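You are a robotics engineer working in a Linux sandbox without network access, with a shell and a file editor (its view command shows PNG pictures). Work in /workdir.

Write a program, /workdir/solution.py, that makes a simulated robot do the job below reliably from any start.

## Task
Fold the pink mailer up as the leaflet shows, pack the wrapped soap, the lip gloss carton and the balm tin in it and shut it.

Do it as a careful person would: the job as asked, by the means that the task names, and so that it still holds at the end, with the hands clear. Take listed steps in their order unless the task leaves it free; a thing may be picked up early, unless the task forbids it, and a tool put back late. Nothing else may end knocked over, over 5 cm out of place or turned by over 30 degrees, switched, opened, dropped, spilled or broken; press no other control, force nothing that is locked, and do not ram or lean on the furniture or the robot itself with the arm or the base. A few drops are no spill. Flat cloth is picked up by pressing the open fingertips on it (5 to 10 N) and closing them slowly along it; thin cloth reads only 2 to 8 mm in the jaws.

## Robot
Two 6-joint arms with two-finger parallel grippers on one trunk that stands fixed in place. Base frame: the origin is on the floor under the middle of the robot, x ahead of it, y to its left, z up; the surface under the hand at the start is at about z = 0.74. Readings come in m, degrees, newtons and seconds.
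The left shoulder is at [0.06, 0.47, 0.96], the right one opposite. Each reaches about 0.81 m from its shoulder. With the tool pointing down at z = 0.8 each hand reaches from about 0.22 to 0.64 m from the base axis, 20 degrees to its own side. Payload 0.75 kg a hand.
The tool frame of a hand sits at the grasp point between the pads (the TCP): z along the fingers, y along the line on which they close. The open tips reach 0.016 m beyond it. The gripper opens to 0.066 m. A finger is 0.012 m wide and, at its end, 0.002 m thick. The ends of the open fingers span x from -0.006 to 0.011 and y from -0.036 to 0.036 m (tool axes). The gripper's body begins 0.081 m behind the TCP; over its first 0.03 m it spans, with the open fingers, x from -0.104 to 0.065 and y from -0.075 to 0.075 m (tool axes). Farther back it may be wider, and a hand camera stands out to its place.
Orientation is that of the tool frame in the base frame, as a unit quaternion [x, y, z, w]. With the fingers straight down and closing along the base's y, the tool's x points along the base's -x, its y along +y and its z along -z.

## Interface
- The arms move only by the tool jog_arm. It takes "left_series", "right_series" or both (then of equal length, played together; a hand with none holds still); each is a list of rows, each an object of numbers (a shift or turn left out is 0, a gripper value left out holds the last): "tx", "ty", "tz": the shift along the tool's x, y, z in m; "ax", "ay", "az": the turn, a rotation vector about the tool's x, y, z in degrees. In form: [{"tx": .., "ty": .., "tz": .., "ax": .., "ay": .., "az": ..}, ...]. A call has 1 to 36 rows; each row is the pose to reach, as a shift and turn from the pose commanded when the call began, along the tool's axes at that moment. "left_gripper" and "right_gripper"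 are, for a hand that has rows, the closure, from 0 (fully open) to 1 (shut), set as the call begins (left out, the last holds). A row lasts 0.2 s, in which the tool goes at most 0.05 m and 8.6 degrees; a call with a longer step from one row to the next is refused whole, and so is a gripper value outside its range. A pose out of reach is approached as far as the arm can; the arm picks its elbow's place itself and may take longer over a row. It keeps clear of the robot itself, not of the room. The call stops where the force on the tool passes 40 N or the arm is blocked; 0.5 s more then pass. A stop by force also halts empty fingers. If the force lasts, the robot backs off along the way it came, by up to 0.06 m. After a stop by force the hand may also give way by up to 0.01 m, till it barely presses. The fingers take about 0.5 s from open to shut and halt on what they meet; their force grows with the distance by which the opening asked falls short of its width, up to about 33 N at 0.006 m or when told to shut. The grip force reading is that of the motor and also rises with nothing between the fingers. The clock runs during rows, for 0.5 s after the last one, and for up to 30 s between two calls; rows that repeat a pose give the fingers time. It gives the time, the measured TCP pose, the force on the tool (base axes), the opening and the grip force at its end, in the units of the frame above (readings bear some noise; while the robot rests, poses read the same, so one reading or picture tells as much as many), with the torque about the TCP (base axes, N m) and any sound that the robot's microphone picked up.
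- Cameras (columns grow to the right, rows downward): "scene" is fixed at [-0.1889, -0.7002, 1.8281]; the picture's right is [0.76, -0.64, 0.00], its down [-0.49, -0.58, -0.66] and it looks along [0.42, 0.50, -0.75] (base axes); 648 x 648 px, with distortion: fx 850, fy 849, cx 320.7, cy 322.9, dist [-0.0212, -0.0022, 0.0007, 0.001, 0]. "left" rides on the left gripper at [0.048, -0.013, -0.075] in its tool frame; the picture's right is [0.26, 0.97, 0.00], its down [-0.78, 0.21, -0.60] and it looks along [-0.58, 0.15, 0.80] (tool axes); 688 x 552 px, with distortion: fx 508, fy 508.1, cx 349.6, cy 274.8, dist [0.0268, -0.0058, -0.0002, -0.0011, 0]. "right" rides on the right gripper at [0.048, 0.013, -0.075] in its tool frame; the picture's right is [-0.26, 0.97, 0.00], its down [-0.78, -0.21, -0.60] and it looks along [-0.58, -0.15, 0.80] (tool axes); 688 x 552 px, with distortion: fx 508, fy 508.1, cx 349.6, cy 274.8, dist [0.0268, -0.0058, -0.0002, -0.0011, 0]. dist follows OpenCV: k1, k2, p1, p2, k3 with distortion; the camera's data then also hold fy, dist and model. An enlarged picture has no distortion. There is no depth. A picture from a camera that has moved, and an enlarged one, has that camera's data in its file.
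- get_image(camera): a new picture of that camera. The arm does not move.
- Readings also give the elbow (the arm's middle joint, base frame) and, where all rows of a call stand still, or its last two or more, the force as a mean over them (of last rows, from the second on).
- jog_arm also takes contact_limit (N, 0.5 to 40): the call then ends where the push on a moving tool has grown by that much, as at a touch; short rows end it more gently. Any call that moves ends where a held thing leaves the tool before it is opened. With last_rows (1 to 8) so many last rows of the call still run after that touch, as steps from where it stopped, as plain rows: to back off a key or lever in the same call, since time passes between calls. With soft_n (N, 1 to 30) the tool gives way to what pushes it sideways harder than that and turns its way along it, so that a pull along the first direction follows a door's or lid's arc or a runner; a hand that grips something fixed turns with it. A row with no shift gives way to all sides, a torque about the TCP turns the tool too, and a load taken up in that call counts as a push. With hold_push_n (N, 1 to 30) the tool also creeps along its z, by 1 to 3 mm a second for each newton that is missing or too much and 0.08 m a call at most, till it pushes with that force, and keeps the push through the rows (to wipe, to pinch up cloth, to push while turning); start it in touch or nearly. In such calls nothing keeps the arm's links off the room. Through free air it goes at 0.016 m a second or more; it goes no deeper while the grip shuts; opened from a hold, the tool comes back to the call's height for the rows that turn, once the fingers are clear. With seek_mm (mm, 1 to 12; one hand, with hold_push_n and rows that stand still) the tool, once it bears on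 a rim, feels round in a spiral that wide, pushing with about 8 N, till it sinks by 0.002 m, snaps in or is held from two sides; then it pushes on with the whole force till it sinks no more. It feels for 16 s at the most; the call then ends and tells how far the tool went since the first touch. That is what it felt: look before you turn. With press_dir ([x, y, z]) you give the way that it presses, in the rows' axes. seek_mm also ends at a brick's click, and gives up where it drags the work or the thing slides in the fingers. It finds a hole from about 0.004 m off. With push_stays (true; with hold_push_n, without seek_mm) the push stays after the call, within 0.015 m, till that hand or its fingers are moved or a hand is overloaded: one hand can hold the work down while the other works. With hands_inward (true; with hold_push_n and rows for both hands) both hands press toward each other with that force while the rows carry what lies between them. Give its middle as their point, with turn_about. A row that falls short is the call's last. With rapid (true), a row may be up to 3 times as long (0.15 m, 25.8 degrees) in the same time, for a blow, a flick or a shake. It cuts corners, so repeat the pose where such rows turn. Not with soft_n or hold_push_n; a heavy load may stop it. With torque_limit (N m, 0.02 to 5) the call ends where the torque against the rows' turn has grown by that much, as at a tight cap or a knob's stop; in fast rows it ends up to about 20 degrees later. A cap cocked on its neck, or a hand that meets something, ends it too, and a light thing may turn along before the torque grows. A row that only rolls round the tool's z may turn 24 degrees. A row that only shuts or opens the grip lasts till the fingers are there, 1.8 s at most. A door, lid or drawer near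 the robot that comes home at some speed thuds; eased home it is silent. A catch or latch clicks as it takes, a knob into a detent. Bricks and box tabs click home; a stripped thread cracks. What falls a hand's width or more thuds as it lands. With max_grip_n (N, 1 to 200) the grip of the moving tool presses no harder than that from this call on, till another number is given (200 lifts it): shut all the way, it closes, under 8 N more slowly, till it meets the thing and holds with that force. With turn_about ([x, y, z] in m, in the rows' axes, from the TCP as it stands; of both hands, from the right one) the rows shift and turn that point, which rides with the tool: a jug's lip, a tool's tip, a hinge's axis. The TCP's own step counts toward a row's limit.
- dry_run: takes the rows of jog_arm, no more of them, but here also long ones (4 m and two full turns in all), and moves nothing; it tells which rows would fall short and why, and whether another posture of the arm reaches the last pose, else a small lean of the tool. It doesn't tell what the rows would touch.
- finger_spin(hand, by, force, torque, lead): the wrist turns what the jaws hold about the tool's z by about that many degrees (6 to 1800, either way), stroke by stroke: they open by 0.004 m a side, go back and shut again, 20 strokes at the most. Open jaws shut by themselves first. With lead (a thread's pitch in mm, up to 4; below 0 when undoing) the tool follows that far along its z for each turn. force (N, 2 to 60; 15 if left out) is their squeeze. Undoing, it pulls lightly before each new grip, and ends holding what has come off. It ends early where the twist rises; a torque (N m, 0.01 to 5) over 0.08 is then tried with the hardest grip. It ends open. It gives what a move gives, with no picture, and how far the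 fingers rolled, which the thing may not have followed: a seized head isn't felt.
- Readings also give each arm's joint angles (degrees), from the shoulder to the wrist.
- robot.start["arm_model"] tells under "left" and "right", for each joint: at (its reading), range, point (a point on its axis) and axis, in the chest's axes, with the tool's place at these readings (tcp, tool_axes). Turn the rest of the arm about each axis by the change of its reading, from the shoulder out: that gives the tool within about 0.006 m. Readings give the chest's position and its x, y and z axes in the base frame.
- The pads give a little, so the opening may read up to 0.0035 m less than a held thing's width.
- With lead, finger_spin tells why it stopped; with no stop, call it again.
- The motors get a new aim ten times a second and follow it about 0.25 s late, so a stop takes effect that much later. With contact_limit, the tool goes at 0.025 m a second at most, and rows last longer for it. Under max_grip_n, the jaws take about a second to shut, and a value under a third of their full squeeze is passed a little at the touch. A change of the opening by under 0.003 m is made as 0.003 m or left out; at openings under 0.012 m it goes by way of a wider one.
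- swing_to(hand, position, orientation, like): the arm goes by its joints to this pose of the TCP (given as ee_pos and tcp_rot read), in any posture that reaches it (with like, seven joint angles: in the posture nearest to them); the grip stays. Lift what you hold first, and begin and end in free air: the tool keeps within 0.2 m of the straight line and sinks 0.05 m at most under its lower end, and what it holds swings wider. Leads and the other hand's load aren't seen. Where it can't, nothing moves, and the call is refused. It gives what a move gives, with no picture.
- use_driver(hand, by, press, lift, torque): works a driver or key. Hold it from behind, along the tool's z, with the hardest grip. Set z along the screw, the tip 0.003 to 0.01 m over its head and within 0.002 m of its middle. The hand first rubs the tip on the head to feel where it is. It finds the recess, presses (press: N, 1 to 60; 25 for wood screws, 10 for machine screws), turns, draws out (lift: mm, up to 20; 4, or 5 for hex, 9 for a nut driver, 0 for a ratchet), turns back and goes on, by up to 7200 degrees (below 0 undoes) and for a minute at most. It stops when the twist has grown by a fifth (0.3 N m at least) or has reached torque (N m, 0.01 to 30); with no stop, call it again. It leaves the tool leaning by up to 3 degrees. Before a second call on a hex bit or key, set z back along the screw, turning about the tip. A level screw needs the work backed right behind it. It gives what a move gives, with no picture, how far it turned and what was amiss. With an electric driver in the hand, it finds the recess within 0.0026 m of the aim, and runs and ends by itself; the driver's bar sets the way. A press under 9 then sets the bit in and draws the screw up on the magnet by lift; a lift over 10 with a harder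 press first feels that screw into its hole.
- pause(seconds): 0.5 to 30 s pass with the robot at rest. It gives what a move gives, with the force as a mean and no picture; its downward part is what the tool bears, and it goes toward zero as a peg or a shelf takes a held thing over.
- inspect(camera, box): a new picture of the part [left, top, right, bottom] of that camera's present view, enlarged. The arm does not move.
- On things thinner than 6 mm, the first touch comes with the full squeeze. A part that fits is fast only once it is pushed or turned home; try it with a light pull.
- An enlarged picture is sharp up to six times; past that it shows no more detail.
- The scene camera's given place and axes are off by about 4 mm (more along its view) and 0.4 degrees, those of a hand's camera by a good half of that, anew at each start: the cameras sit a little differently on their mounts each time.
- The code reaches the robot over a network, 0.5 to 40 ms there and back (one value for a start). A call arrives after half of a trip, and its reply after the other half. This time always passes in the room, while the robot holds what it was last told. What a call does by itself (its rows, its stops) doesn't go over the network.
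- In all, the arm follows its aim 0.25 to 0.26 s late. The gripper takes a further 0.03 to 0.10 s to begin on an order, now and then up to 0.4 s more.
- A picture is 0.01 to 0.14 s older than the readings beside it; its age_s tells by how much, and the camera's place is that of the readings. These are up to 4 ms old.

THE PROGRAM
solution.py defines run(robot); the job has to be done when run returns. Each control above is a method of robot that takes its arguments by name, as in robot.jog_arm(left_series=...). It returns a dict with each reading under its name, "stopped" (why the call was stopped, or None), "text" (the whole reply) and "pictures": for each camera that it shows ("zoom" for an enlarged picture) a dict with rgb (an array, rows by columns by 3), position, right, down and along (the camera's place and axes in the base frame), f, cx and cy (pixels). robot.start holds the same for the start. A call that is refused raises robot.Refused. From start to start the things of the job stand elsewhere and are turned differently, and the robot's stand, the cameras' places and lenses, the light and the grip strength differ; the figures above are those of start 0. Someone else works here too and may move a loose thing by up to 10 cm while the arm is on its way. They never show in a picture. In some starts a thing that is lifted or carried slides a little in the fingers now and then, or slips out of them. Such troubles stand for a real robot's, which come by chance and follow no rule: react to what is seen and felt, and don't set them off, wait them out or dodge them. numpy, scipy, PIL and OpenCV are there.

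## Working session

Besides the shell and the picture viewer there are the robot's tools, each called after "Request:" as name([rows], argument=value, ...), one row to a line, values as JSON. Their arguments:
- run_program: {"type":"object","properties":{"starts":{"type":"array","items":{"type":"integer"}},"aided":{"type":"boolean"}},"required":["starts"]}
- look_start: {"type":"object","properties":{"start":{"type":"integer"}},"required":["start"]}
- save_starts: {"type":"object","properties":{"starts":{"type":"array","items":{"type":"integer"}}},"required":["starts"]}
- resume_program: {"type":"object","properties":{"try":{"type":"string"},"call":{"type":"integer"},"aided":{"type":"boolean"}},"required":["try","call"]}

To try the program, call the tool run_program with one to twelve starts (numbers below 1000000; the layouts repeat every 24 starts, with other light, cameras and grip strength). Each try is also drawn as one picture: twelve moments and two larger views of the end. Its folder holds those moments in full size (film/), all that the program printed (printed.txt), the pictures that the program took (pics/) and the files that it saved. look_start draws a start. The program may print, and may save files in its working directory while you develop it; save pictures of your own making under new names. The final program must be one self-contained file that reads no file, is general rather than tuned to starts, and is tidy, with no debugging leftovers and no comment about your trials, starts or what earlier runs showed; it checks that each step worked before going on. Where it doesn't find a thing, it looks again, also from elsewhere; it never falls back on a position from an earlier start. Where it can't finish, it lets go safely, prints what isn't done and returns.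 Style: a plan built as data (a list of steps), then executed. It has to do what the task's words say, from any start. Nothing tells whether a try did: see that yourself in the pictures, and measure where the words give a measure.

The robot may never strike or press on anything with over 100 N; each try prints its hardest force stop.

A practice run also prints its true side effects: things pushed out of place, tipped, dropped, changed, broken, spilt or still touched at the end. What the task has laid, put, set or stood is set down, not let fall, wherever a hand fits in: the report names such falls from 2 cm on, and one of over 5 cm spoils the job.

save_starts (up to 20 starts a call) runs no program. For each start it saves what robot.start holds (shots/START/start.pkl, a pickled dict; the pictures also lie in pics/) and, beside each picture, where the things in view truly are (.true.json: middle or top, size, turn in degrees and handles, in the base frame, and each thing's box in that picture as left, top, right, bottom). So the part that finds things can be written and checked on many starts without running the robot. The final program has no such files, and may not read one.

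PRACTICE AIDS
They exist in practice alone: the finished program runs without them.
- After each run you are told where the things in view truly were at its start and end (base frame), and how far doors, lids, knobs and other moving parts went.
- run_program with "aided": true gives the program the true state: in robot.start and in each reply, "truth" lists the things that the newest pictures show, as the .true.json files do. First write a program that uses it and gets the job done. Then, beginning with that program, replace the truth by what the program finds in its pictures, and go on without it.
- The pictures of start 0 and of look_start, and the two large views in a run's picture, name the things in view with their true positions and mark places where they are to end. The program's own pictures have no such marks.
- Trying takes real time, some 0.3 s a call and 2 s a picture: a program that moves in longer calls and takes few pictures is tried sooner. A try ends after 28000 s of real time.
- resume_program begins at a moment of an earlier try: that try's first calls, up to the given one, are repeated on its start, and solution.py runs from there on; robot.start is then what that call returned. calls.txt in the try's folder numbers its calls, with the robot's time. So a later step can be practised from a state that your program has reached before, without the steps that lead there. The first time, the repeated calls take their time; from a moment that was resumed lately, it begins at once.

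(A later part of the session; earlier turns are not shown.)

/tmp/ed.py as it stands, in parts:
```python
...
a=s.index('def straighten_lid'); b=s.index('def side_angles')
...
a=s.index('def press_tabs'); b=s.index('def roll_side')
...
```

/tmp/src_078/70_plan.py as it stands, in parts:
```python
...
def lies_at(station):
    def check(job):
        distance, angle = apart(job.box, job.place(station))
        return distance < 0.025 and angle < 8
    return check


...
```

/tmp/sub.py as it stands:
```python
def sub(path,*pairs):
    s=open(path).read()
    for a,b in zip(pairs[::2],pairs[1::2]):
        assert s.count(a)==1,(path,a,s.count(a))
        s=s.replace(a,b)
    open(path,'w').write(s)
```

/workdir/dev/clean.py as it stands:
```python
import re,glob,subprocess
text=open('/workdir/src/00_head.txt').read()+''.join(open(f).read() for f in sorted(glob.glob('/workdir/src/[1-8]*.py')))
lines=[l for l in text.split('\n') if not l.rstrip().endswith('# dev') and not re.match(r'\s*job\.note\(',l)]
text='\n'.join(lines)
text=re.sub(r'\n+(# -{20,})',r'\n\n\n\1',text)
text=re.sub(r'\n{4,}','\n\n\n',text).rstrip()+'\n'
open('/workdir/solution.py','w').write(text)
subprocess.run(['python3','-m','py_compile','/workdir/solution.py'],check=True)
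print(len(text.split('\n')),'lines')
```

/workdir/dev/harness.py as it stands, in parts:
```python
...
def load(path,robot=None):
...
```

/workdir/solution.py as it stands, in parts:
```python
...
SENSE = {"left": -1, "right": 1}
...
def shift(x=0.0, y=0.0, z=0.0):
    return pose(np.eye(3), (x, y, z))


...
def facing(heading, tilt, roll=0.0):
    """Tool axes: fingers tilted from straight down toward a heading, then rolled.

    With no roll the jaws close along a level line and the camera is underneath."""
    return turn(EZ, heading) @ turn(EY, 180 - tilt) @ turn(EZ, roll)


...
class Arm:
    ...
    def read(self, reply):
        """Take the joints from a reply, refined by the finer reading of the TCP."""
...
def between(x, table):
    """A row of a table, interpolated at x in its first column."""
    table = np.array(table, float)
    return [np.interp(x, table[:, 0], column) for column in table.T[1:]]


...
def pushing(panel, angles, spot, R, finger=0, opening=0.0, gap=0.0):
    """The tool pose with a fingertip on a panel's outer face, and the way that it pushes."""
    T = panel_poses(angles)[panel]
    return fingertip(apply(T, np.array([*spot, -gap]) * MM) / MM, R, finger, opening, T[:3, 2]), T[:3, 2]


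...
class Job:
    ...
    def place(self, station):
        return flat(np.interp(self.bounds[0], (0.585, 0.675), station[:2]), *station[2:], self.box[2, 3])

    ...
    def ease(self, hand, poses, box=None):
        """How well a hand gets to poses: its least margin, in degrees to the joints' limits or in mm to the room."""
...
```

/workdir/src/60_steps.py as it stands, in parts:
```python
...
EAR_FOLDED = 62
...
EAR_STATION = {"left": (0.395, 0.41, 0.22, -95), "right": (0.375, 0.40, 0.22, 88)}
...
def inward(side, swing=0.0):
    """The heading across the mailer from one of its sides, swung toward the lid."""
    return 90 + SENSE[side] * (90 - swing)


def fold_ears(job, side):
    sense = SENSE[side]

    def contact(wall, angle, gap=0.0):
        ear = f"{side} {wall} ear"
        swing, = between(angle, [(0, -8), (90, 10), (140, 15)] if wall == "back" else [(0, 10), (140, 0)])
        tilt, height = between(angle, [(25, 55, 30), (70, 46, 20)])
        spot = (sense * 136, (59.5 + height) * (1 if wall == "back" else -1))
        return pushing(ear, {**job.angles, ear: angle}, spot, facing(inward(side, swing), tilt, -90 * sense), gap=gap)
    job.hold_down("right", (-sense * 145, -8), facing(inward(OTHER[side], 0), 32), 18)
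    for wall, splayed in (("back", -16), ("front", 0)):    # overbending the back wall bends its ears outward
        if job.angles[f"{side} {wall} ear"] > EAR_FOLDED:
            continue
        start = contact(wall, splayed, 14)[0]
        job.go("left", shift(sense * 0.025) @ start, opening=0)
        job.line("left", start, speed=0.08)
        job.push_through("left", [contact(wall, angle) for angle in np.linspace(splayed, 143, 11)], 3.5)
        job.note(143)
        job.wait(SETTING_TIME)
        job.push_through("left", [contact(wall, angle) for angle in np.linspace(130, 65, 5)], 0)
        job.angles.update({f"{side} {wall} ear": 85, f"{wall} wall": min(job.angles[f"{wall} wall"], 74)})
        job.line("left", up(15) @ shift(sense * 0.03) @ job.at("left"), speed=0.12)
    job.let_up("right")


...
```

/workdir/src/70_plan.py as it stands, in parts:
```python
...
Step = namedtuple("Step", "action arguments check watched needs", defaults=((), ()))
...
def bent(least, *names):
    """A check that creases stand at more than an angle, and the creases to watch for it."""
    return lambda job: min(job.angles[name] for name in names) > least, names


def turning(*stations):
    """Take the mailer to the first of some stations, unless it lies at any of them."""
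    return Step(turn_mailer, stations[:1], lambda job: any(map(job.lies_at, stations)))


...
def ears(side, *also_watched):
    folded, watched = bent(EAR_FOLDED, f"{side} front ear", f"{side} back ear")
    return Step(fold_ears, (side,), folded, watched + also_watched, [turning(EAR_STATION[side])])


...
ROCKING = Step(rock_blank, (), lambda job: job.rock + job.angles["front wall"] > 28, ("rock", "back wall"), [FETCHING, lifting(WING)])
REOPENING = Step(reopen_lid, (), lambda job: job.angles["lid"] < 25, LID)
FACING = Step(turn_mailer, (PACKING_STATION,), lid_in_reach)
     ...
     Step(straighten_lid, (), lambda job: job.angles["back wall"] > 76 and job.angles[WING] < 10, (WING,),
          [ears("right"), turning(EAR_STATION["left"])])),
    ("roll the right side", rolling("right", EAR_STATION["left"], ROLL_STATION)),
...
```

Request:
resume_program(try="104_start2004", call=173, aided=true)

```text
start 2004: the program ran to its end; ended at 578 s after 12 calls; force stops 0; side effects: gift left back ear is still touched; gift right side is still touched; picture: runs/110_start2004/film.png
truly, at the start (base frame, m): pink mailer middle [0.287, 0.268, 0.741], turned -61.0 degrees; wrapped soap middle [0.372, -0.256, 0.755], turned -158.0 degrees; pink mailer inside top [0.29, 0.27, 0.743], turned -61.0 degrees; lip gloss carton middle [0.34, -0.178, 0.755], turned -158.0 degrees; balm tin middle [0.31, -0.103, 0.754], turned -158.0 degrees; project board middle [0.34, -0.178, 0.743], turned -158.0 degrees; pink mailer right front ear middle [0.266, 0.123, 0.741], turned to -0.0 degrees (shut 90.0, open 0.0); pink mailer right outer wall middle [0.348, 0.159, 0.741], turned to -0.0 degrees (shut 90.0, open 0.0); pink mailer right inner wall middle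 [0.382, 0.099, 0.741], turned to 0.0 degrees (shut 90.0, open 0.0); pink mailer right wall top middle [0.365, 0.129, 0.741], turned to 0.0 degrees (shut 90.0, open 0.0); pink mailer right back ear middle [0.421, 0.211, 0.741], turned to 0.0 degrees (shut 90.0, open 0.0); pink mailer front wall middle [0.208, 0.223, 0.741], turned to 0.0 degrees (shut 90.0, open 0.0); pink mailer back wall middle [0.366, 0.313, 0.741], turned to -0.0 degrees (shut 90.0, open 0.0); pink mailer right lid wing middle [0.495, 0.265, 0.741], turned to 0.0 degrees (shut 90.0, open 0.0); pink mailer lid middle [0.443, 0.356, 0.741], turned to -0.0 degrees (shut 90.0, open 0.0); pink mailer left outer wall middle [0.225, 0.377, 0.741], turned to -0.0 degrees (shut 90.0, open 0.0)
truly, at the end (base frame, m): pink mailer middle [0.389, 0.219, 0.742], turned -95.0 degrees; wrapped soap middle [0.372, -0.256, 0.755], turned -158.0 degrees; pink mailer inside top [0.393, 0.219, 0.743], turned -95.0 degrees; lip gloss carton middle [0.34, -0.178, 0.755], turned -158.0 degrees; balm tin middle [0.31, -0.103, 0.754], turned -158.0 degrees; pink mailer right wall top middle [0.375, 0.06, 0.742], turned to 1.0 degrees (shut 90.0, open 0.0); pink mailer left back ear middle [0.431, 0.309, 0.774], turned to 82.8 degrees (shut 90.0, open 0.0); pink mailer right outer wall middle [0.378, 0.095, 0.741], turned to -0.0 degrees (shut 90.0, open 0.0); pink mailer left outer wall middle [0.399, 0.344, 0.742], turned to 0.1 degrees (shut 90.0, open 0.0); pink mailer right inner wall middle [0.372, 0.026, 0.743], turned to 1.1 degrees (shut 90.0, open 0.0); pink mailer left wall top middle [0.402, 0.378, 0.742], turned to 1.1 degrees (shut 90.0, open 0.0); pink mailer right front ear middle [0.339, 0.132, 0.778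], turned to 87.1 degrees (shut 90.0, open 0.0); pink mailer right back ear middle [0.438, 0.099, 0.772], turned to 5.3 degrees (shut 90.0, open 0.0); pink mailer left front ear middle [0.331, 0.34, 0.77], turned to -1.1 degrees (shut 90.0, open 0.0); pink mailer left inner wall middle [0.405, 0.413, 0.743], turned to 0.1 degrees (shut 90.0, open 0.0); pink mailer left lid wing middle [0.458, 0.318, 0.863], turned to 19.3 degrees (shut 90.0, open 0.0)
truly, parts that move: pink mailer right front ear turns from 90 (shut) to 0 (open) degrees: -0 at the start, -0 to 87.1 on the way, 87.1 at the end; pink mailer right outer wall turns from 90 (shut) to 0 (open) degrees: -0 at the start, -0 to 0.4 on the way, -0 at the end; pink mailer right inner wall turns from 90 (shut) to 0 (open) degrees: 0 at the start, 0 to 1.1 on the way, 1.1 at the end; pink mailer right wall top turns from 90 (shut) to 0 (open) degrees: 0 at the start, 0 to 1 on the way, 1 at the end; pink mailer right back ear turns from 90 (shut) to 0 (open) degrees: 0 at the start, 0 to 5.3 on the way, 5.3 at the end; pink mailer front wall turns from 90 (shut) to 0 (open) degrees: 0 at the start, 0 to 74.2 on the way, 74.2 at the end; pink mailer back wall turns from 90 (shut) to 0 (open) degrees: -0 at the start, -0 to 82.2 on the way, 82.1 at the end; pink mailer right lid wing turns from 90 (shut) to 0 (open) degrees: 0 at the start, 0 to 1.1 on the way, 1 at the end
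#100 LOOK 0.95 1s at(391,218,-95) err(0,-0,-0.2) rock 0/0 
variant 1 18 139 bw 81.38788643859594 ease 16.052463476975134
#107 start l:m[-0  1  2] op0 r:m[-2 -0 -0] op0 box(-1,0,-0,z1,t0) lbe=-12 llwi=19 rbe=5 rfe=87
#108 32 l:m[ 2 -1  1] op0 r:m[-2 -0 -0] op0 box(-1,0,-0,z1,t0) lbe=33
#109 79 l:m[ 2 -1  1] op0 r:m[-2 -0 -0] op0 box(-1,0,-0,z1,t0) lbe=83
```

Request:
resume_program(try="104_start2004", call=173, aided=true)

```text
start 2004: the program ran to its end; ended at 578 s after 12 calls; force stops 0; side effects: gift left back ear is still touched; gift right side is still touched; picture: runs/111_start2004/film.png
truly, at the start (base frame, m): pink mailer middle [0.287, 0.268, 0.741], turned -61.0 degrees; wrapped soap middle [0.372, -0.256, 0.755], turned -158.0 degrees; pink mailer inside top [0.29, 0.27, 0.743], turned -61.0 degrees; lip gloss carton middle [0.34, -0.178, 0.755], turned -158.0 degrees; balm tin middle [0.31, -0.103, 0.754], turned -158.0 degrees; project board middle [0.34, -0.178, 0.743], turned -158.0 degrees; pink mailer right front ear middle [0.266, 0.123, 0.741], turned to -0.0 degrees (shut 90.0, open 0.0); pink mailer right outer wall middle [0.348, 0.159, 0.741], turned to -0.0 degrees (shut 90.0, open 0.0); pink mailer right inner wall middle [0.382, 0.099, 0.741], turned to 0.0 degrees (shut 90.0, open 0.0); pink mailer right wall top middle [0.365, 0.129, 0.741], turned to 0.0 degrees (shut 90.0, open 0.0); pink mailer right back ear middle [0.421, 0.211, 0.741], turned to 0.0 degrees (shut 90.0, open 0.0); pink mailer front wall middle [0.208, 0.223, 0.741], turned to 0.0 degrees (shut 90.0, open 0.0); pink mailer back wall middle [0.366, 0.313, 0.741], turned to -0.0 degrees (shut 90.0, open 0.0); pink mailer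 right lid wing middle [0.495, 0.265, 0.741], turned to 0.0 degrees (shut 90.0, open 0.0); pink mailer lid middle [0.443, 0.356, 0.741], turned to -0.0 degrees (shut 90.0, open 0.0); pink mailer left outer wall middle [0.225, 0.377, 0.741], turned to -0.0 degrees (shut 90.0, open 0.0)
truly, at the end (base frame, m): pink mailer middle [0.365, 0.221, 0.742], turned -86.0 degrees; wrapped soap middle [0.372, -0.256, 0.755], turned -158.0 degrees; pink mailer inside top [0.369, 0.221, 0.744], turned -86.0 degrees; lip gloss carton middle [0.34, -0.178, 0.755], turned -158.0 degrees; balm tin middle [0.31, -0.103, 0.754], turned -158.0 degrees; pink mailer left back ear middle [0.404, 0.339, 0.771], turned to 13.0 degrees (shut 90.0, open 0.0); pink mailer right wall top middle [0.376, 0.062, 0.742], turned to 1.0 degrees (shut 90.0, open 0.0); pink mailer right outer wall middle [0.373, 0.096, 0.741], turned to 0.4 degrees (shut 90.0, open 0.0); pink mailer right inner wall middle [0.378, 0.027, 0.743], turned to 1.1 degrees (shut 90.0, open 0.0); pink mailer right back ear middle [0.422, 0.108, 0.77], turned to 5.3 degrees (shut 90.0, open 0.0); pink mailer right front ear middle [0.329, 0.127, 0.778], turned to 87.0 degrees (shut 90.0, open 0.0); pink mailer left outer wall middle [0.357, 0.346, 0.742], turned to -1.6 degrees (shut 90.0, open 0.0); pink mailer left lid wing middle [0.38, 0.325, 0.858], turned to 19.3 degrees (shut 90.0, open 0.0); pink mailer left wall top middle [0.355, 0.381, 0.742], turned to 1.3 degrees (shut 90.0, open 0.0); pink mailer back wall middle [0.416, 0.224, 0.773], turned to 104.5 degrees (shut 90.0, open 0.0); pink mailer right lid wing middle [0.4, 0.117, 0.859], turned to 1.0 degrees (shut 90.0, open 0.0)
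truly, parts that move: pink mailer right front ear turns from 90 (shut) to 0 (open) degrees: -0 at the start, -0 to 87.1 on the way, 87 at the end; pink mailer right outer wall turns from 90 (shut) to 0 (open) degrees: -0 at the start, -0 to 0.4 on the way, 0.4 at the end; pink mailer right inner wall turns from 90 (shut) to 0 (open) degrees: 0 at the start, 0 to 1.1 on the way, 1.1 at the end; pink mailer right wall top turns from 90 (shut) to 0 (open) degrees: 0 at the start, 0 to 1 on the way, 1 at the end; pink mailer right back ear turns from 90 (shut) to 0 (open) degrees: 0 at the start, 0 to 5.3 on the way, 5.3 at the end; pink mailer front wall turns from 90 (shut) to 0 (open) degrees: 0 at the start, 0 to 74.2 on the way, 74.2 at the end; pink mailer back wall turns from 90 (shut) to 0 (open) degrees: -0 at the start, -0 to 104.5 on the way, 104.5 at the end; pink mailer right lid wing turns from 90 (shut) to 0 (open) degrees: 0 at the start, 0 to 1.1 on the way, 1 at the end
#100 LOOK 0.95 1s at(391,218,-95) err(0,-0,-0.2) rock 0/0 
variant 2 30 136 bw 81.38788643859398 ease 17.689863322658184
#107 start l:m[-0  1  2] op0 r:m[-2 -0 -0] op0 box(-1,0,-0,z1,t0) lbe=-12 llwi=19 rbe=5 rfe=87
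#108 32 l:m[2 0 1] op0 r:m[-2 -0 -0] op0 box(-1,0,-0,z1,t0) lbe=23
#109 79 l:m[2 2 3] op0 r:m[-3 -2 -0] op0 box(-1,-24,9,z1,t0) bw=104 lbe=13
```

```bash
cd /workdir; cp dev/clean_v2.py solution.py
```

```text
(no output)
```

```bash
cd /workdir; python3 - <<'E'
exec(open('/tmp/sub.py').read())
sub('src/60_steps.py',
'''def fold_ears(job, side):
    sense = SENSE[side]
''','''def fold_ears(job, side):
    """Push a side's ears round, low down: pushed higher up, they tip their wall in and jam on the side's flap."""
    sense = SENSE[side]
''',
'''        tilt, height = between(angle, [(25, 55, 30), (70, 46, 20)])
        spot = (sense * 136, (59.5''','''        tilt, u, height = between(angle, [(35, 55, 139, 18), (70, 46, 136, 20)])
        spot = (sense * u, (59.5''',
'''        if job.angles[f"{side} {wall} ear"] > EAR_FOLDED:
            continue
''','')
sub('src/70_plan.py',
'''    folded, watched = bent(EAR_FOLDED, f"{side} front ear", f"{side} back ear")
    return Step(fold_ears, (side,), folded, watched + also_watched, [turning(EAR_STATION[side])])
''','''    """An ear that jams shoves the mailer off its station, so the check covers that too."""
    station, (folded, watched) = EAR_STATION[side], bent(EAR_FOLDED, f"{side} front ear", f"{side} back ear")
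    return Step(fold_ears, (side,), lambda job: folded(job) and job.lies_at(station), watched + also_watched, [turning(station)])
''',
'''REOPENING = Step(''','''REFOLDING = ears("right")._replace(check=lambda job: job.angles["right back ear"] > EAR_FOLDED)
REOPENING = Step(''',
'''[ears("right"), turning(EAR_STATION["left"])])),''','''[REFOLDING, turning(EAR_STATION["left"])])),''')
E
cat > /tmp/off2.py <<'E'
import sys; sys.path.insert(0,'/workdir/dev')
from lib import *
for f in sorted(glob.glob('/workdir/runs/095_*/ck_2.pkl')):
    job=load(f[len('/workdir/runs/'):]); out=[]
    for side in ('right','left'):
        sense=SENSE[side]; job.box=job.place(EAR_STATION[side])
        for wall,spl in (('back',-16),('front',0)):
            e=[]
            for table in ([(25,55,136,30),(70,46,136,20)],[(35,55,139,18),(70,46,136,20)]):
                def contact(angle,gap=0.0):
                    ear=f"{side} {wall} ear"
                    swing,=between(angle,[(0,-8),(90,10),(140,15)] if wall=='back' else [(0,10),(140,0)])
                    tilt,u,h=between(angle,table)
                    return pushing(ear,{**job.angles,ear:angle},(sense*u,(59.5+h)*(1 if wall=='back' else -1)),facing(inward(side,swing),tilt,-90*sense),gap=gap)[0]
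                s=contact(spl,14)
                e.append(job.ease('left',[shift(sense*.025)@s,s,*map(contact,np.linspace(spl,143,11))]))
            out.append(f'{side[0]}{wall[0]} {e[0]:.0f}>{e[1]:.0f}')
    print(f.split('/')[-2],f'{job.bounds[0]:.3f}',*out)
E
python3 /tmp/off2.py; python3 dev/clean.py; python3 - <<'E'
import ast,re
src=open('/workdir/solution.py').read(); t=ast.parse(src)
names=[n.name for n in ast.walk(t) if isinstance(n,(ast.FunctionDef,ast.ClassDef))]
for n in t.body:
    if isinstance(n,ast.Assign): names+=[x.id for tg in n.targets for x in ast.walk(tg) if isinstance(x,ast.Name)]
    if isinstance(n,(ast.Import,ast.ImportFrom)): names+=[a.asname or a.name for a in n.names]
print('unused:',[n for n in set(names) if len(re.findall(rf'\b{n}\b',src))<2 and n not in('run','__init__')])
for f in ast.walk(t):
    if isinstance(f,ast.FunctionDef):
        st={x.id for x in ast.walk(f) if isinstance(x,ast.Name) and isinstance(x.ctx,ast.Store)}|{a.arg for a in f.args.args}
        ld={x.id for x in ast.walk(f) if isinstance(x,ast.Name) and isinstance(x.ctx,ast.Load)}
        if st-ld-{'_','self'}: print(f.name,st-ld-{'_'})
at={x.attr for x in ast.walk(t) if isinstance(x,ast.Attribute) and isinstance(x.ctx,ast.Store)}-{x.attr for x in ast.walk(t) if isinstance(x,ast.Attribute) and isinstance(x.ctx,ast.Load)}
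print('attrs only stored:',at); print(re.findall(r'.*(?:open\(|pickle|truth|print\(|trial|dev\b).*',src))
E
```

```text
095_start120 0.630 rb 17>18 rf 20>18 lb 16>14 lf 24>25
095_start121 0.626 rb 17>18 rf 20>18 lb 16>14 lf 24>25
095_start122 0.682 rb 20>21 rf 18>16 lb 14>12 lf 25>26
095_start123 0.698 rb 20>21 rf 18>16 lb 14>13 lf 25>26
095_start124 0.635 rb 18>19 rf 19>18 lb 15>14 lf 24>25
095_start125 0.585 rb 15>16 rf 21>19 lb 16>14 lf 22>23
095_start126 0.645 rb 18>19 rf 18>17 lb 14>13 lf 24>25
095_start127 0.657 rb 19>20 rf 18>17 lb 14>13 lf 25>26
095_start128 0.592 rb 15>16 rf 20>19 lb 16>14 lf 22>24
095_start129 0.629 rb 17>18 rf 19>18 lb 15>14 lf 24>25
095_start130 0.598 rb 16>17 rf 20>18 lb 16>14 lf 22>24
095_start131 0.687 rb 20>21 rf 18>16 lb 14>12 lf 25>26
2087 lines
unused: []
attrs only stored: set()
['            print(f"Trouble: {trouble}.")', '        print("The mailer is folded, packed and shut.")', '        print(f"Stopped, as {trouble}. Not done: {\', \'.join(name for name, _ in left_to_do)}.")']
```

Request:
run_program(starts=[2013,2014,2015,2016,2017,2018,2019,2020,2021,2022,2023,2028])

```text
start 2013: the program ran to its end; ended at 1003 s after 418 calls; force stops 0; side effects: none; picture: runs/112_start2013/film.png
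truly, at the start (base frame, m): pink mailer middle [0.281, 0.2, 0.741], turned -64.0 degrees; wrapped soap middle [0.323, -0.161, 0.755], turned 92.0 degrees; pink mailer inside top [0.284, 0.202, 0.743], turned -64.0 degrees; lip gloss carton middle [0.408, -0.158, 0.755], turned 92.0 degrees; balm tin middle [0.488, -0.155, 0.754], turned 92.0 degrees; pink mailer back wall middle [0.362, 0.24, 0.741], turned to -0.0 degrees (shut 90.0, open 0.0); pink mailer lid middle [0.442, 0.279, 0.741], turned to -0.0 degrees (shut 90.0, open 0.0); pink mailer right back ear middle [0.412, 0.135, 0.741], turned to 0.0 degrees (shut 90.0, open 0.0); project board middle [0.408, -0.158, 0.743], turned 92.0 degrees; pink mailer right lid wing middle [0.489, 0.185, 0.741], turned to 0.0 degrees (shut 90.0, open 0.0); pink mailer left back ear middle [0.31, 0.344, 0.741], turned to 0.0 degrees (shut 90.0, open 0.0); pink mailer right outer wall middle [0.335, 0.088, 0.741], turned to -0.0 degrees (shut 90.0, open 0.0); pink mailer left lid wing middle [0.396, 0.374, 0.741], turned to 0.0 degrees (shut 90.0, open 0.0); pink mailer right inner wall middle [0.366, 0.026, 0.741], turned to 0.0 degrees (shut 90.0, open 0.0); pink mailer tuck flap middle [0.519, 0.316, 0.741], turned to -0.0 degrees (shut 90.0, open 0.0); pink mailer right wall top middle [0.351, 0.057, 0.741], turned to 0.0 degrees (shut 90.0, open 0.0)
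truly, at the end (base frame, m): pink mailer middle [0.343, 0.108, 0.741], turned -27.0 degrees; project board middle [0.408, -0.158, 0.743], turned 92.0 degrees; pink mailer left wall top middle [0.262, 0.148, 0.805], turned to 79.7 degrees (shut 90.0, open 0.0); pink mailer back wall middle [0.369, 0.16, 0.773], turned to 91.2 degrees (shut 90.0, open 0.0)
truly, parts that move: pink mailer back wall turns from 90 (shut) to 0 (open) degrees: -0 at the start, -0 to 144.1 on the way, 91.2 at the end; pink mailer lid turns from 90 (shut) to 0 (open) degrees: -0 at the start, -3.5 to 91.1 on the way, 91.1 at the end; pink mailer right back ear turns from 90 (shut) to 0 (open) degrees: 0 at the start, -17.9 to 140.7 on the way, 89.5 at the end; pink mailer right lid wing turns from 90 (shut) to 0 (open) degrees: 0 at the start, 0 to 162.7 on the way, 93.9 at the end; pink mailer left back ear turns from 90 (shut) to 0 (open) degrees: 0 at the start, -17.9 to 146.4 on the way, 89.5 at the end; pink mailer right outer wall turns from 90 (shut) to 0 (open) degrees: -0 at the start, -0.1 to 90.4 on the way, 89.7 at the end; pink mailer left lid wing turns from 90 (shut) to 0 (open) degrees: 0 at the start, -25.9 to 165.3 on the way, 91.2 at the end; pink mailer right inner wall turns from 90 (shut) to 0 (open) degrees: 0 at the start, 0 to 106.3 on the way, 100.8 at the end
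The mailer is folded, packed and shut.

start 2014: the program ran to its end; ended at 1115 s after 457 calls; force stops 0; side effects: none; picture: runs/112_start2014/film.png
truly, at the start (base frame, m): pink mailer middle [0.311, 0.23, 0.741], turned -59.0 degrees; wrapped soap middle [0.297, -0.197, 0.755], turned 79.0 degrees; pink mailer inside top [0.314, 0.232, 0.743], turned -59.0 degrees; lip gloss carton middle [0.381, -0.212, 0.755], turned 79.0 degrees; balm tin middle [0.459, -0.227, 0.754], turned 79.0 degrees; pink mailer right outer wall middle [0.376, 0.124, 0.741], turned to -0.0 degrees (shut 90.0, open 0.0); pink mailer right wall top middle [0.394, 0.094, 0.741], turned to 0.0 degrees (shut 90.0, open 0.0); project board middle [0.381, -0.212, 0.743], turned 79.0 degrees; pink mailer right inner wall middle [0.412, 0.065, 0.741], turned to 0.0 degrees (shut 90.0, open 0.0); pink mailer front wall middle [0.234, 0.183, 0.741], turned to 0.0 degrees (shut 90.0, open 0.0); pink mailer right back ear middle [0.447, 0.178, 0.741], turned to 0.0 degrees (shut 90.0, open 0.0); pink mailer back wall middle [0.388, 0.278, 0.741], turned to -0.0 degrees (shut 90.0, open 0.0); pink mailer right lid wing middle [0.519, 0.234, 0.741], turned to 0.0 degrees (shut 90.0, open 0.0); pink mailer left front ear middle [0.174, 0.283, 0.741], turned to -0.0 degrees (shut 90.0, open 0.0); pink mailer left outer wall middle [0.245, 0.337, 0.741], turned to -0.0 degrees (shut 90.0, open 0.0); pink mailer lid middle [0.464, 0.324, 0.741], turned to -0.0 degrees (shut 90.0, open 0.0)
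truly, at the end (base frame, m): pink mailer middle [0.347, 0.104, 0.741], turned -30.0 degrees; pink mailer left wall top middle [0.269, 0.149, 0.805], turned to 79.6 degrees (shut 90.0, open 0.0); pink mailer left outer wall middle [0.266, 0.151, 0.773], turned to 89.7 degrees (shut 90.0, open 0.0); pink mailer left inner wall middle [0.272, 0.147, 0.775], turned to 99.6 degrees (shut 90.0, open 0.0); pink mailer left lid wing middle [0.277, 0.145, 0.779], turned to 92.7 degrees (shut 90.0, open 0.0); pink mailer lid middle [0.347, 0.105, 0.802], turned to 91.1 degrees (shut 90.0, open 0.0); pillow mist middle [0.336, -0.67, 0.786], turned -90.0 degrees; project board middle [0.381, -0.212, 0.743], turned 79.0 degrees; pink mailer back wall middle [0.376, 0.155, 0.773], turned to 91.2 degrees (shut 90.0, open 0.0); pink mailer tuck flap middle [0.319, 0.055, 0.772], turned to 88.5 degrees (shut 90.0, open 0.0); pink mailer front wall middle [0.317, 0.053, 0.773], turned to 89.2 degrees (shut 90.0, open 0.0); pink mailer right wall top middle [0.425, 0.06, 0.805], turned to 79.7 degrees (shut 90.0, open 0.0); pink mailer right lid wing middle [0.417, 0.065, 0.779], turned to 95.4 degrees (shut 90.0, open 0.0); earplugs middle [0.326, -0.75, 0.752], turned -78.0 degrees; pink mailer right inner wall middle [0.422, 0.062, 0.775], turned to 99.5 degrees (shut 90.0, open 0.0); tray middle [0.506, -0.7, 0.757], turned -90.0 degrees
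truly, parts that move: pink mailer right outer wall turns from 90 (shut) to 0 (open) degrees: -0 at the start, -0 to 90.5 on the way, 89.7 at the end; pink mailer right wall top turns from 90 (shut) to 0 (open) degrees: 0 at the start, 0 to 97.9 on the way, 79.7 at the end; pink mailer right inner wall turns from 90 (shut) to 0 (open) degrees: 0 at the start, 0 to 105.7 on the way, 99.5 at the end; pink mailer front wall turns from 90 (shut) to 0 (open) degrees: 0 at the start, -0.2 to 138 on the way, 89.2 at the end; pink mailer right back ear turns from 90 (shut) to 0 (open) degrees: 0 at the start, -20 to 146.5 on the way, 89.5 at the end; pink mailer back wall turns from 90 (shut) to 0 (open) degrees: -0 at the start, -0 to 144.9 on the way, 91.2 at the end; pink mailer right lid wing turns from 90 (shut) to 0 (open) degrees: 0 at the start, 0 to 162.9 on the way, 95.4 at the end; pink mailer left front ear turns from 90 (shut) to 0 (open) degrees: -0 at the start, -4.7 to 153.9 on the way, 89.5 at the end
The mailer is folded, packed and shut.

start 2015: the program ran to its end; ended at 1137 s after 494 calls; force stops 0; side effects: none; picture: runs/112_start2015/film.png
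truly, at the start (base frame, m): pink mailer middle [0.302, 0.061, 0.741], turned -92.0 degrees; wrapped soap middle [0.335, -0.257, 0.755], turned 99.0 degrees; pink mailer inside top [0.306, 0.06, 0.743], turned -92.0 degrees; lip gloss carton middle [0.419, -0.244, 0.755], turned 99.0 degrees; balm tin middle [0.498, -0.231, 0.754], turned 99.0 degrees; project board middle [0.419, -0.244, 0.743], turned 99.0 degrees; pink mailer back wall middle [0.392, 0.058, 0.741], turned to -0.0 degrees (shut 90.0, open 0.0); pink mailer right back ear middle [0.387, -0.058, 0.741], turned to 0.0 degrees (shut 90.0, open 0.0); pink mailer right outer wall middle [0.298, -0.064, 0.741], turned to -0.0 degrees (shut 90.0, open 0.0); pink mailer lid middle [0.481, 0.055, 0.741], turned to -0.0 degrees (shut 90.0, open 0.0); pink mailer left back ear middle [0.394, 0.174, 0.741], turned to 0.0 degrees (shut 90.0, open 0.0); pink mailer front wall middle [0.211, 0.063, 0.741], turned to 0.0 degrees (shut 90.0, open 0.0); pink mailer left outer wall middle [0.305, 0.186, 0.741], turned to -0.0 degrees (shut 90.0, open 0.0); pink mailer right wall top middle [0.297, -0.099, 0.741], turned to 0.0 degrees (shut 90.0, open 0.0); pink mailer right lid wing middle [0.479, -0.05, 0.741], turned to 0.0 degrees (shut 90.0, open 0.0); pink mailer left lid wing middle [0.485, 0.161, 0.741], turned to 0.0 degrees (shut 90.0, open 0.0)
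truly, at the end (base frame, m): pink mailer middle [0.358, 0.116, 0.741], turned -28.0 degrees; project board middle [0.419, -0.244, 0.743], turned 99.0 degrees; pink mailer left wall top middle [0.278, 0.157, 0.805], turned to 79.8 degrees (shut 90.0, open 0.0); pink mailer back wall middle [0.385, 0.167, 0.773], turned to 91.2 degrees (shut 90.0, open 0.0); pink mailer left lid wing middle [0.286, 0.154, 0.779], turned to 90.0 degrees (shut 90.0, open 0.0); pink mailer left outer wall middle [0.276, 0.159, 0.773], turned to 89.6 degrees (shut 90.0, open 0.0); pink mailer left inner wall middle [0.282, 0.156, 0.775], turned to 99.4 degrees (shut 90.0, open 0.0); pink mailer lid middle [0.359, 0.116, 0.802], turned to 91.1 degrees (shut 90.0, open 0.0); pink mailer left front ear middle [0.263, 0.128, 0.772], turned to 89.5 degrees (shut 90.0, open 0.0)
truly, parts that move: pink mailer back wall turns from 90 (shut) to 0 (open) degrees: -0 at the start, -0.1 to 145.2 on the way, 91.2 at the end; pink mailer right back ear turns from 90 (shut) to 0 (open) degrees: 0 at the start, -20.9 to 146 on the way, 89.5 at the end; pink mailer right outer wall turns from 90 (shut) to 0 (open) degrees: -0 at the start, -0.1 to 90.5 on the way, 89.6 at the end; pink mailer lid turns from 90 (shut) to 0 (open) degrees: -0 at the start, -3.6 to 91.1 on the way, 91.1 at the end; pink mailer left back ear turns from 90 (shut) to 0 (open) degrees: 0 at the start, -21.4 to 144.9 on the way, 89.5 at the end; pink mailer front wall turns from 90 (shut) to 0 (open) degrees: 0 at the start, -1.3 to 138.3 on the way, 89.2 at the end; pink mailer left outer wall turns from 90 (shut) to 0 (open) degrees: -0 at the start, -0 to 90.4 on the way, 89.6 at the end; pink mailer right wall top turns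 from 90 (shut) to 0 (open) degrees: 0 at the start, -0.1 to 99.2 on the way, 80.8 at the end
Trouble: something is in the right hand's way.
The mailer is folded, packed and shut.

start 2016: the program ran to its end; ended at 1176 s after 509 calls; force stops 0; side effects: none; picture: runs/112_start2016/film.png
truly, at the start (base frame, m): pink mailer middle [0.354, 0.098, 0.741], turned -117.0 degrees; wrapped soap middle [0.373, -0.42, 0.755], turned -180.0 degrees; pink mailer inside top [0.357, 0.096, 0.743], turned -117.0 degrees; lip gloss carton middle [0.372, -0.335, 0.755], turned -180.0 degrees; balm tin middle [0.372, -0.255, 0.754], turned -180.0 degrees; project board middle [0.372, -0.335, 0.743], turned -180.0 degrees; pink mailer right outer wall middle [0.298, -0.014, 0.741], turned to -0.0 degrees (shut 90.0, open 0.0); pink mailer right wall top middle [0.282, -0.045, 0.741], turned to 0.0 degrees (shut 90.0, open 0.0); pink mailer right front ear middle [0.222, 0.034, 0.741], turned to -0.0 degrees (shut 90.0, open 0.0); pink mailer right inner wall middle [0.267, -0.076, 0.741], turned to 0.0 degrees (shut 90.0, open 0.0); pink mailer right back ear middle [0.381, -0.046, 0.741], turned to 0.0 degrees (shut 90.0, open 0.0); pink mailer front wall middle [0.273, 0.138, 0.741], turned to 0.0 degrees (shut 90.0, open 0.0); pink mailer back wall middle [0.435, 0.057, 0.741], turned to -0.0 degrees (shut 90.0, open 0.0); pink mailer right lid wing middle [0.468, -0.077, 0.741], turned to 0.0 degrees (shut 90.0, open 0.0); pink mailer left front ear middle [0.326, 0.241, 0.741], turned to -0.0 degrees (shut 90.0, open 0.0); pink mailer left outer wall middle [0.41, 0.209, 0.741], turned to -0.0 degrees (shut 90.0, open 0.0)
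truly, at the end (base frame, m): pink mailer middle [0.364, 0.109, 0.741], turned -27.0 degrees; project board middle [0.372, -0.335, 0.743], turned -179.0 degrees; pillow mist middle [0.336, -0.82, 0.786], turned -90.0 degrees; pink mailer left wall top middle [0.283, 0.149, 0.805], turned to 80.6 degrees (shut 90.0, open 0.0); pink mailer back wall middle [0.39, 0.161, 0.773], turned to 91.2 degrees (shut 90.0, open 0.0); pink mailer left lid wing middle [0.291, 0.146, 0.779], turned to 90.7 degrees (shut 90.0, open 0.0); pink mailer left outer wall middle [0.28, 0.151, 0.773], turned to 89.6 degrees (shut 90.0, open 0.0); pink mailer left inner wall middle [0.287, 0.148, 0.775], turned to 98.7 degrees (shut 90.0, open 0.0); pink mailer lid middle [0.364, 0.109, 0.802], turned to 91.1 degrees (shut 90.0, open 0.0); pink mailer left front ear middle [0.268, 0.12, 0.772], turned to 89.5 degrees (shut 90.0, open 0.0); tray middle [0.506, -0.85, 0.757], turned -90.0 degrees
truly, parts that move: pink mailer right outer wall turns from 90 (shut) to 0 (open) degrees: -0 at the start, -0.1 to 90.5 on the way, 89.6 at the end; pink mailer right wall top turns from 90 (shut) to 0 (open) degrees: 0 at the start, 0 to 99.3 on the way, 79.9 at the end; pink mailer right front ear turns from 90 (shut) to 0 (open) degrees: -0 at the start, -3.8 to 143.4 on the way, 89.5 at the end; pink mailer right inner wall turns from 90 (shut) to 0 (open) degrees: 0 at the start, 0 to 103.7 on the way, 99.4 at the end; pink mailer right back ear turns from 90 (shut) to 0 (open) degrees: 0 at the start, -27.8 to 143.5 on the way, 89.5 at the end; pink mailer front wall turns from 90 (shut) to 0 (open) degrees: 0 at the start, -0.1 to 137.4 on the way, 89.2 at the end; pink mailer back wall turns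 from 90 (shut) to 0 (open) degrees: -0 at the start, -0 to 148 on the way, 91.2 at the end; pink mailer right lid wing turns from 90 (shut) to 0 (open) degrees: 0 at the start, 0 to 164.2 on the way, 97.5 at the end
The mailer is folded, packed and shut.

start 2017: the program ran to its end; ended at 1108 s after 472 calls; force stops 0; side effects: none; picture: runs/112_start2017/film.png
truly, at the start (base frame, m): pink mailer middle [0.353, 0.077, 0.741], turned -77.0 degrees; wrapped soap middle [0.44, -0.227, 0.755], turned -4.0 degrees; pink mailer inside top [0.357, 0.078, 0.743], turned -77.0 degrees; lip gloss carton middle [0.434, -0.311, 0.755], turned -4.0 degrees; balm tin middle [0.429, -0.391, 0.754], turned -4.0 degrees; project board middle [0.434, -0.311, 0.743], turned -4.0 degrees; pink mailer front wall middle [0.265, 0.057, 0.741], turned to 0.0 degrees (shut 90.0, open 0.0); pink mailer right front ear middle [0.292, -0.056, 0.741], turned to -0.0 degrees (shut 90.0, open 0.0); pink mailer right outer wall middle [0.381, -0.044, 0.741], turned to -0.0 degrees (shut 90.0, open 0.0); pink mailer right inner wall middle [0.396, -0.112, 0.741], turned to 0.0 degrees (shut 90.0, open 0.0); pink mailer left front ear middle [0.241, 0.171, 0.741], turned to -0.0 degrees (shut 90.0, open 0.0); pink mailer right wall top middle [0.389, -0.078, 0.741], turned to 0.0 degrees (shut 90.0, open 0.0); pink mailer back wall middle [0.442, 0.098, 0.741], turned to -0.0 degrees (shut 90.0, open 0.0); pink mailer left outer wall middle [0.326, 0.199, 0.741], turned to -0.0 degrees (shut 90.0, open 0.0); pink mailer right back ear middle [0.466, -0.016, 0.741], turned to 0.0 degrees (shut 90.0, open 0.0); pink mailer left wall top middle [0.318, 0.233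, 0.741], turned to 0.0 degrees (shut 90.0, open 0.0)
truly, at the end (base frame, m): pink mailer middle [0.369, 0.097, 0.741], turned -28.0 degrees; project board middle [0.434, -0.311, 0.743], turned -4.0 degrees; pink mailer left wall top middle [0.29, 0.139, 0.805], turned to 80.5 degrees (shut 90.0, open 0.0); pink mailer back wall middle [0.396, 0.149, 0.773], turned to 91.2 degrees (shut 90.0, open 0.0); pink mailer left outer wall middle [0.287, 0.14, 0.773], turned to 89.6 degrees (shut 90.0, open 0.0); pink mailer left lid wing middle [0.298, 0.135, 0.779], turned to 92.5 degrees (shut 90.0, open 0.0); pink mailer left inner wall middle [0.293, 0.137, 0.775], turned to 98.7 degrees (shut 90.0, open 0.0); pillow mist middle [0.336, -0.77, 0.786], turned -90.0 degrees; pink mailer lid middle [0.37, 0.097, 0.802], turned to 91.1 degrees (shut 90.0, open 0.0); pink mailer left front ear middle [0.274, 0.11, 0.772], turned to 89.5 degrees (shut 90.0, open 0.0)
truly, parts that move: pink mailer front wall turns from 90 (shut) to 0 (open) degrees: 0 at the start, 0 to 138.2 on the way, 89.2 at the end; pink mailer right front ear turns from 90 (shut) to 0 (open) degrees: -0 at the start, -5 to 145.6 on the way, 89.5 at the end; pink mailer right outer wall turns from 90 (shut) to 0 (open) degrees: -0 at the start, -0.7 to 90.4 on the way, 89.6 at the end; pink mailer right inner wall turns from 90 (shut) to 0 (open) degrees: 0 at the start, 0 to 109.8 on the way, 99.4 at the end; pink mailer left front ear turns from 90 (shut) to 0 (open) degrees: -0 at the start, -5 to 148.9 on the way, 89.5 at the end; pink mailer right wall top turns from 90 (shut) to 0 (open) degrees: 0 at the start, 0 to 96.6 on the way, 79.9 at the end; pink mailer back wall turns from 90 (shut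) to 0 (open) degrees: -0 at the start, -0 to 144.3 on the way, 91.2 at the end; pink mailer left outer wall turns from 90 (shut) to 0 (open) degrees: -0 at the start, -0.1 to 90.4 on the way, 89.6 at the end
The mailer is folded, packed and shut.

start 2018: the program ran to its end; ended at 1022 s after 421 calls; force stops 0; side effects: none; picture: runs/112_start2018/film.png
truly, at the start (base frame, m): pink mailer middle [0.41, 0.28, 0.741], turned -64.0 degrees; wrapped soap middle [0.594, -0.215, 0.755], turned -133.0 degrees; pink mailer inside top [0.414, 0.282, 0.743], turned -64.0 degrees; lip gloss carton middle [0.531, -0.157, 0.755], turned -133.0 degrees; balm tin middle [0.472, -0.103, 0.754], turned -133.0 degrees; pink mailer front wall middle [0.329, 0.241, 0.741], turned to 0.0 degrees (shut 90.0, open 0.0); pink mailer right front ear middle [0.38, 0.137, 0.741], turned to -0.0 degrees (shut 90.0, open 0.0); pink mailer right outer wall middle [0.464, 0.168, 0.741], turned to -0.0 degrees (shut 90.0, open 0.0); pink mailer right wall top middle [0.48, 0.136, 0.741], turned to 0.0 degrees (shut 90.0, open 0.0); pink mailer left front ear middle [0.279, 0.346, 0.741], turned to -0.0 degrees (shut 90.0, open 0.0); pink mailer back wall middle [0.492, 0.32, 0.741], turned to -0.0 degrees (shut 90.0, open 0.0); pink mailer right inner wall middle [0.494, 0.105, 0.741], turned to 0.0 degrees (shut 90.0, open 0.0); pink mailer right back ear middle [0.541, 0.214, 0.741], turned to 0.0 degrees (shut 90.0, open 0.0); pink mailer left outer wall middle [0.356, 0.393, 0.741], turned to -0.0 degrees (shut 90.0, open 0.0); pink mailer left wall top middle [0.34, 0.424, 0.741], turned to 0.0 degrees (shut 90.0, open 0.0); pink mailer left back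 ear middle [0.44, 0.424, 0.741], turned to 0.0 degrees (shut 90.0, open 0.0)
truly, at the end (base frame, m): pink mailer middle [0.39, 0.105, 0.741], turned -28.0 degrees; pillow mist middle [0.386, -0.62, 0.786], turned -90.0 degrees; earplugs middle [0.376, -0.7, 0.752], turned -78.0 degrees; pink mailer left wall top middle [0.31, 0.147, 0.805], turned to 79.8 degrees (shut 90.0, open 0.0); tray middle [0.556, -0.65, 0.757], turned -90.0 degrees; pink mailer left outer wall middle [0.307, 0.149, 0.773], turned to 89.6 degrees (shut 90.0, open 0.0); pink mailer left lid wing middle [0.318, 0.143, 0.779], turned to 92.5 degrees (shut 90.0, open 0.0); pink mailer left inner wall middle [0.313, 0.145, 0.775], turned to 99.4 degrees (shut 90.0, open 0.0); pink mailer back wall middle [0.417, 0.157, 0.773], turned to 91.2 degrees (shut 90.0, open 0.0); pink mailer lid middle [0.39, 0.105, 0.802], turned to 91.1 degrees (shut 90.0, open 0.0); pink mailer left front ear middle [0.294, 0.118, 0.772], turned to 89.5 degrees (shut 90.0, open 0.0)
truly, parts that move: pink mailer front wall turns from 90 (shut) to 0 (open) degrees: 0 at the start, 0 to 137.9 on the way, 89.2 at the end; pink mailer right front ear turns from 90 (shut) to 0 (open) degrees: -0 at the start, -4.5 to 146.3 on the way, 89.5 at the end; pink mailer right outer wall turns from 90 (shut) to 0 (open) degrees: -0 at the start, -0.1 to 90.4 on the way, 89.7 at the end; pink mailer right wall top turns from 90 (shut) to 0 (open) degrees: 0 at the start, 0 to 84 on the way, 79 at the end; pink mailer left front ear turns from 90 (shut) to 0 (open) degrees: -0 at the start, -4.5 to 152.2 on the way, 89.5 at the end; pink mailer back wall turns from 90 (shut) to 0 (open) degrees: -0 at the start, -0 to 143.7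 on the way, 91.2 at the end; pink mailer right inner wall turns from 90 (shut) to 0 (open) degrees: 0 at the start, 0 to 101.5 on the way, 100.2 at the end; pink mailer right back ear turns from 90 (shut) to 0 (open) degrees: 0 at the start, -16.7 to 145.7 on the way, 89.5 at the end
The mailer is folded, packed and shut.

start 2019: the program ran to its end; ended at 1154 s after 477 calls; force stops 0; side effects: none; picture: runs/112_start2019/film.png
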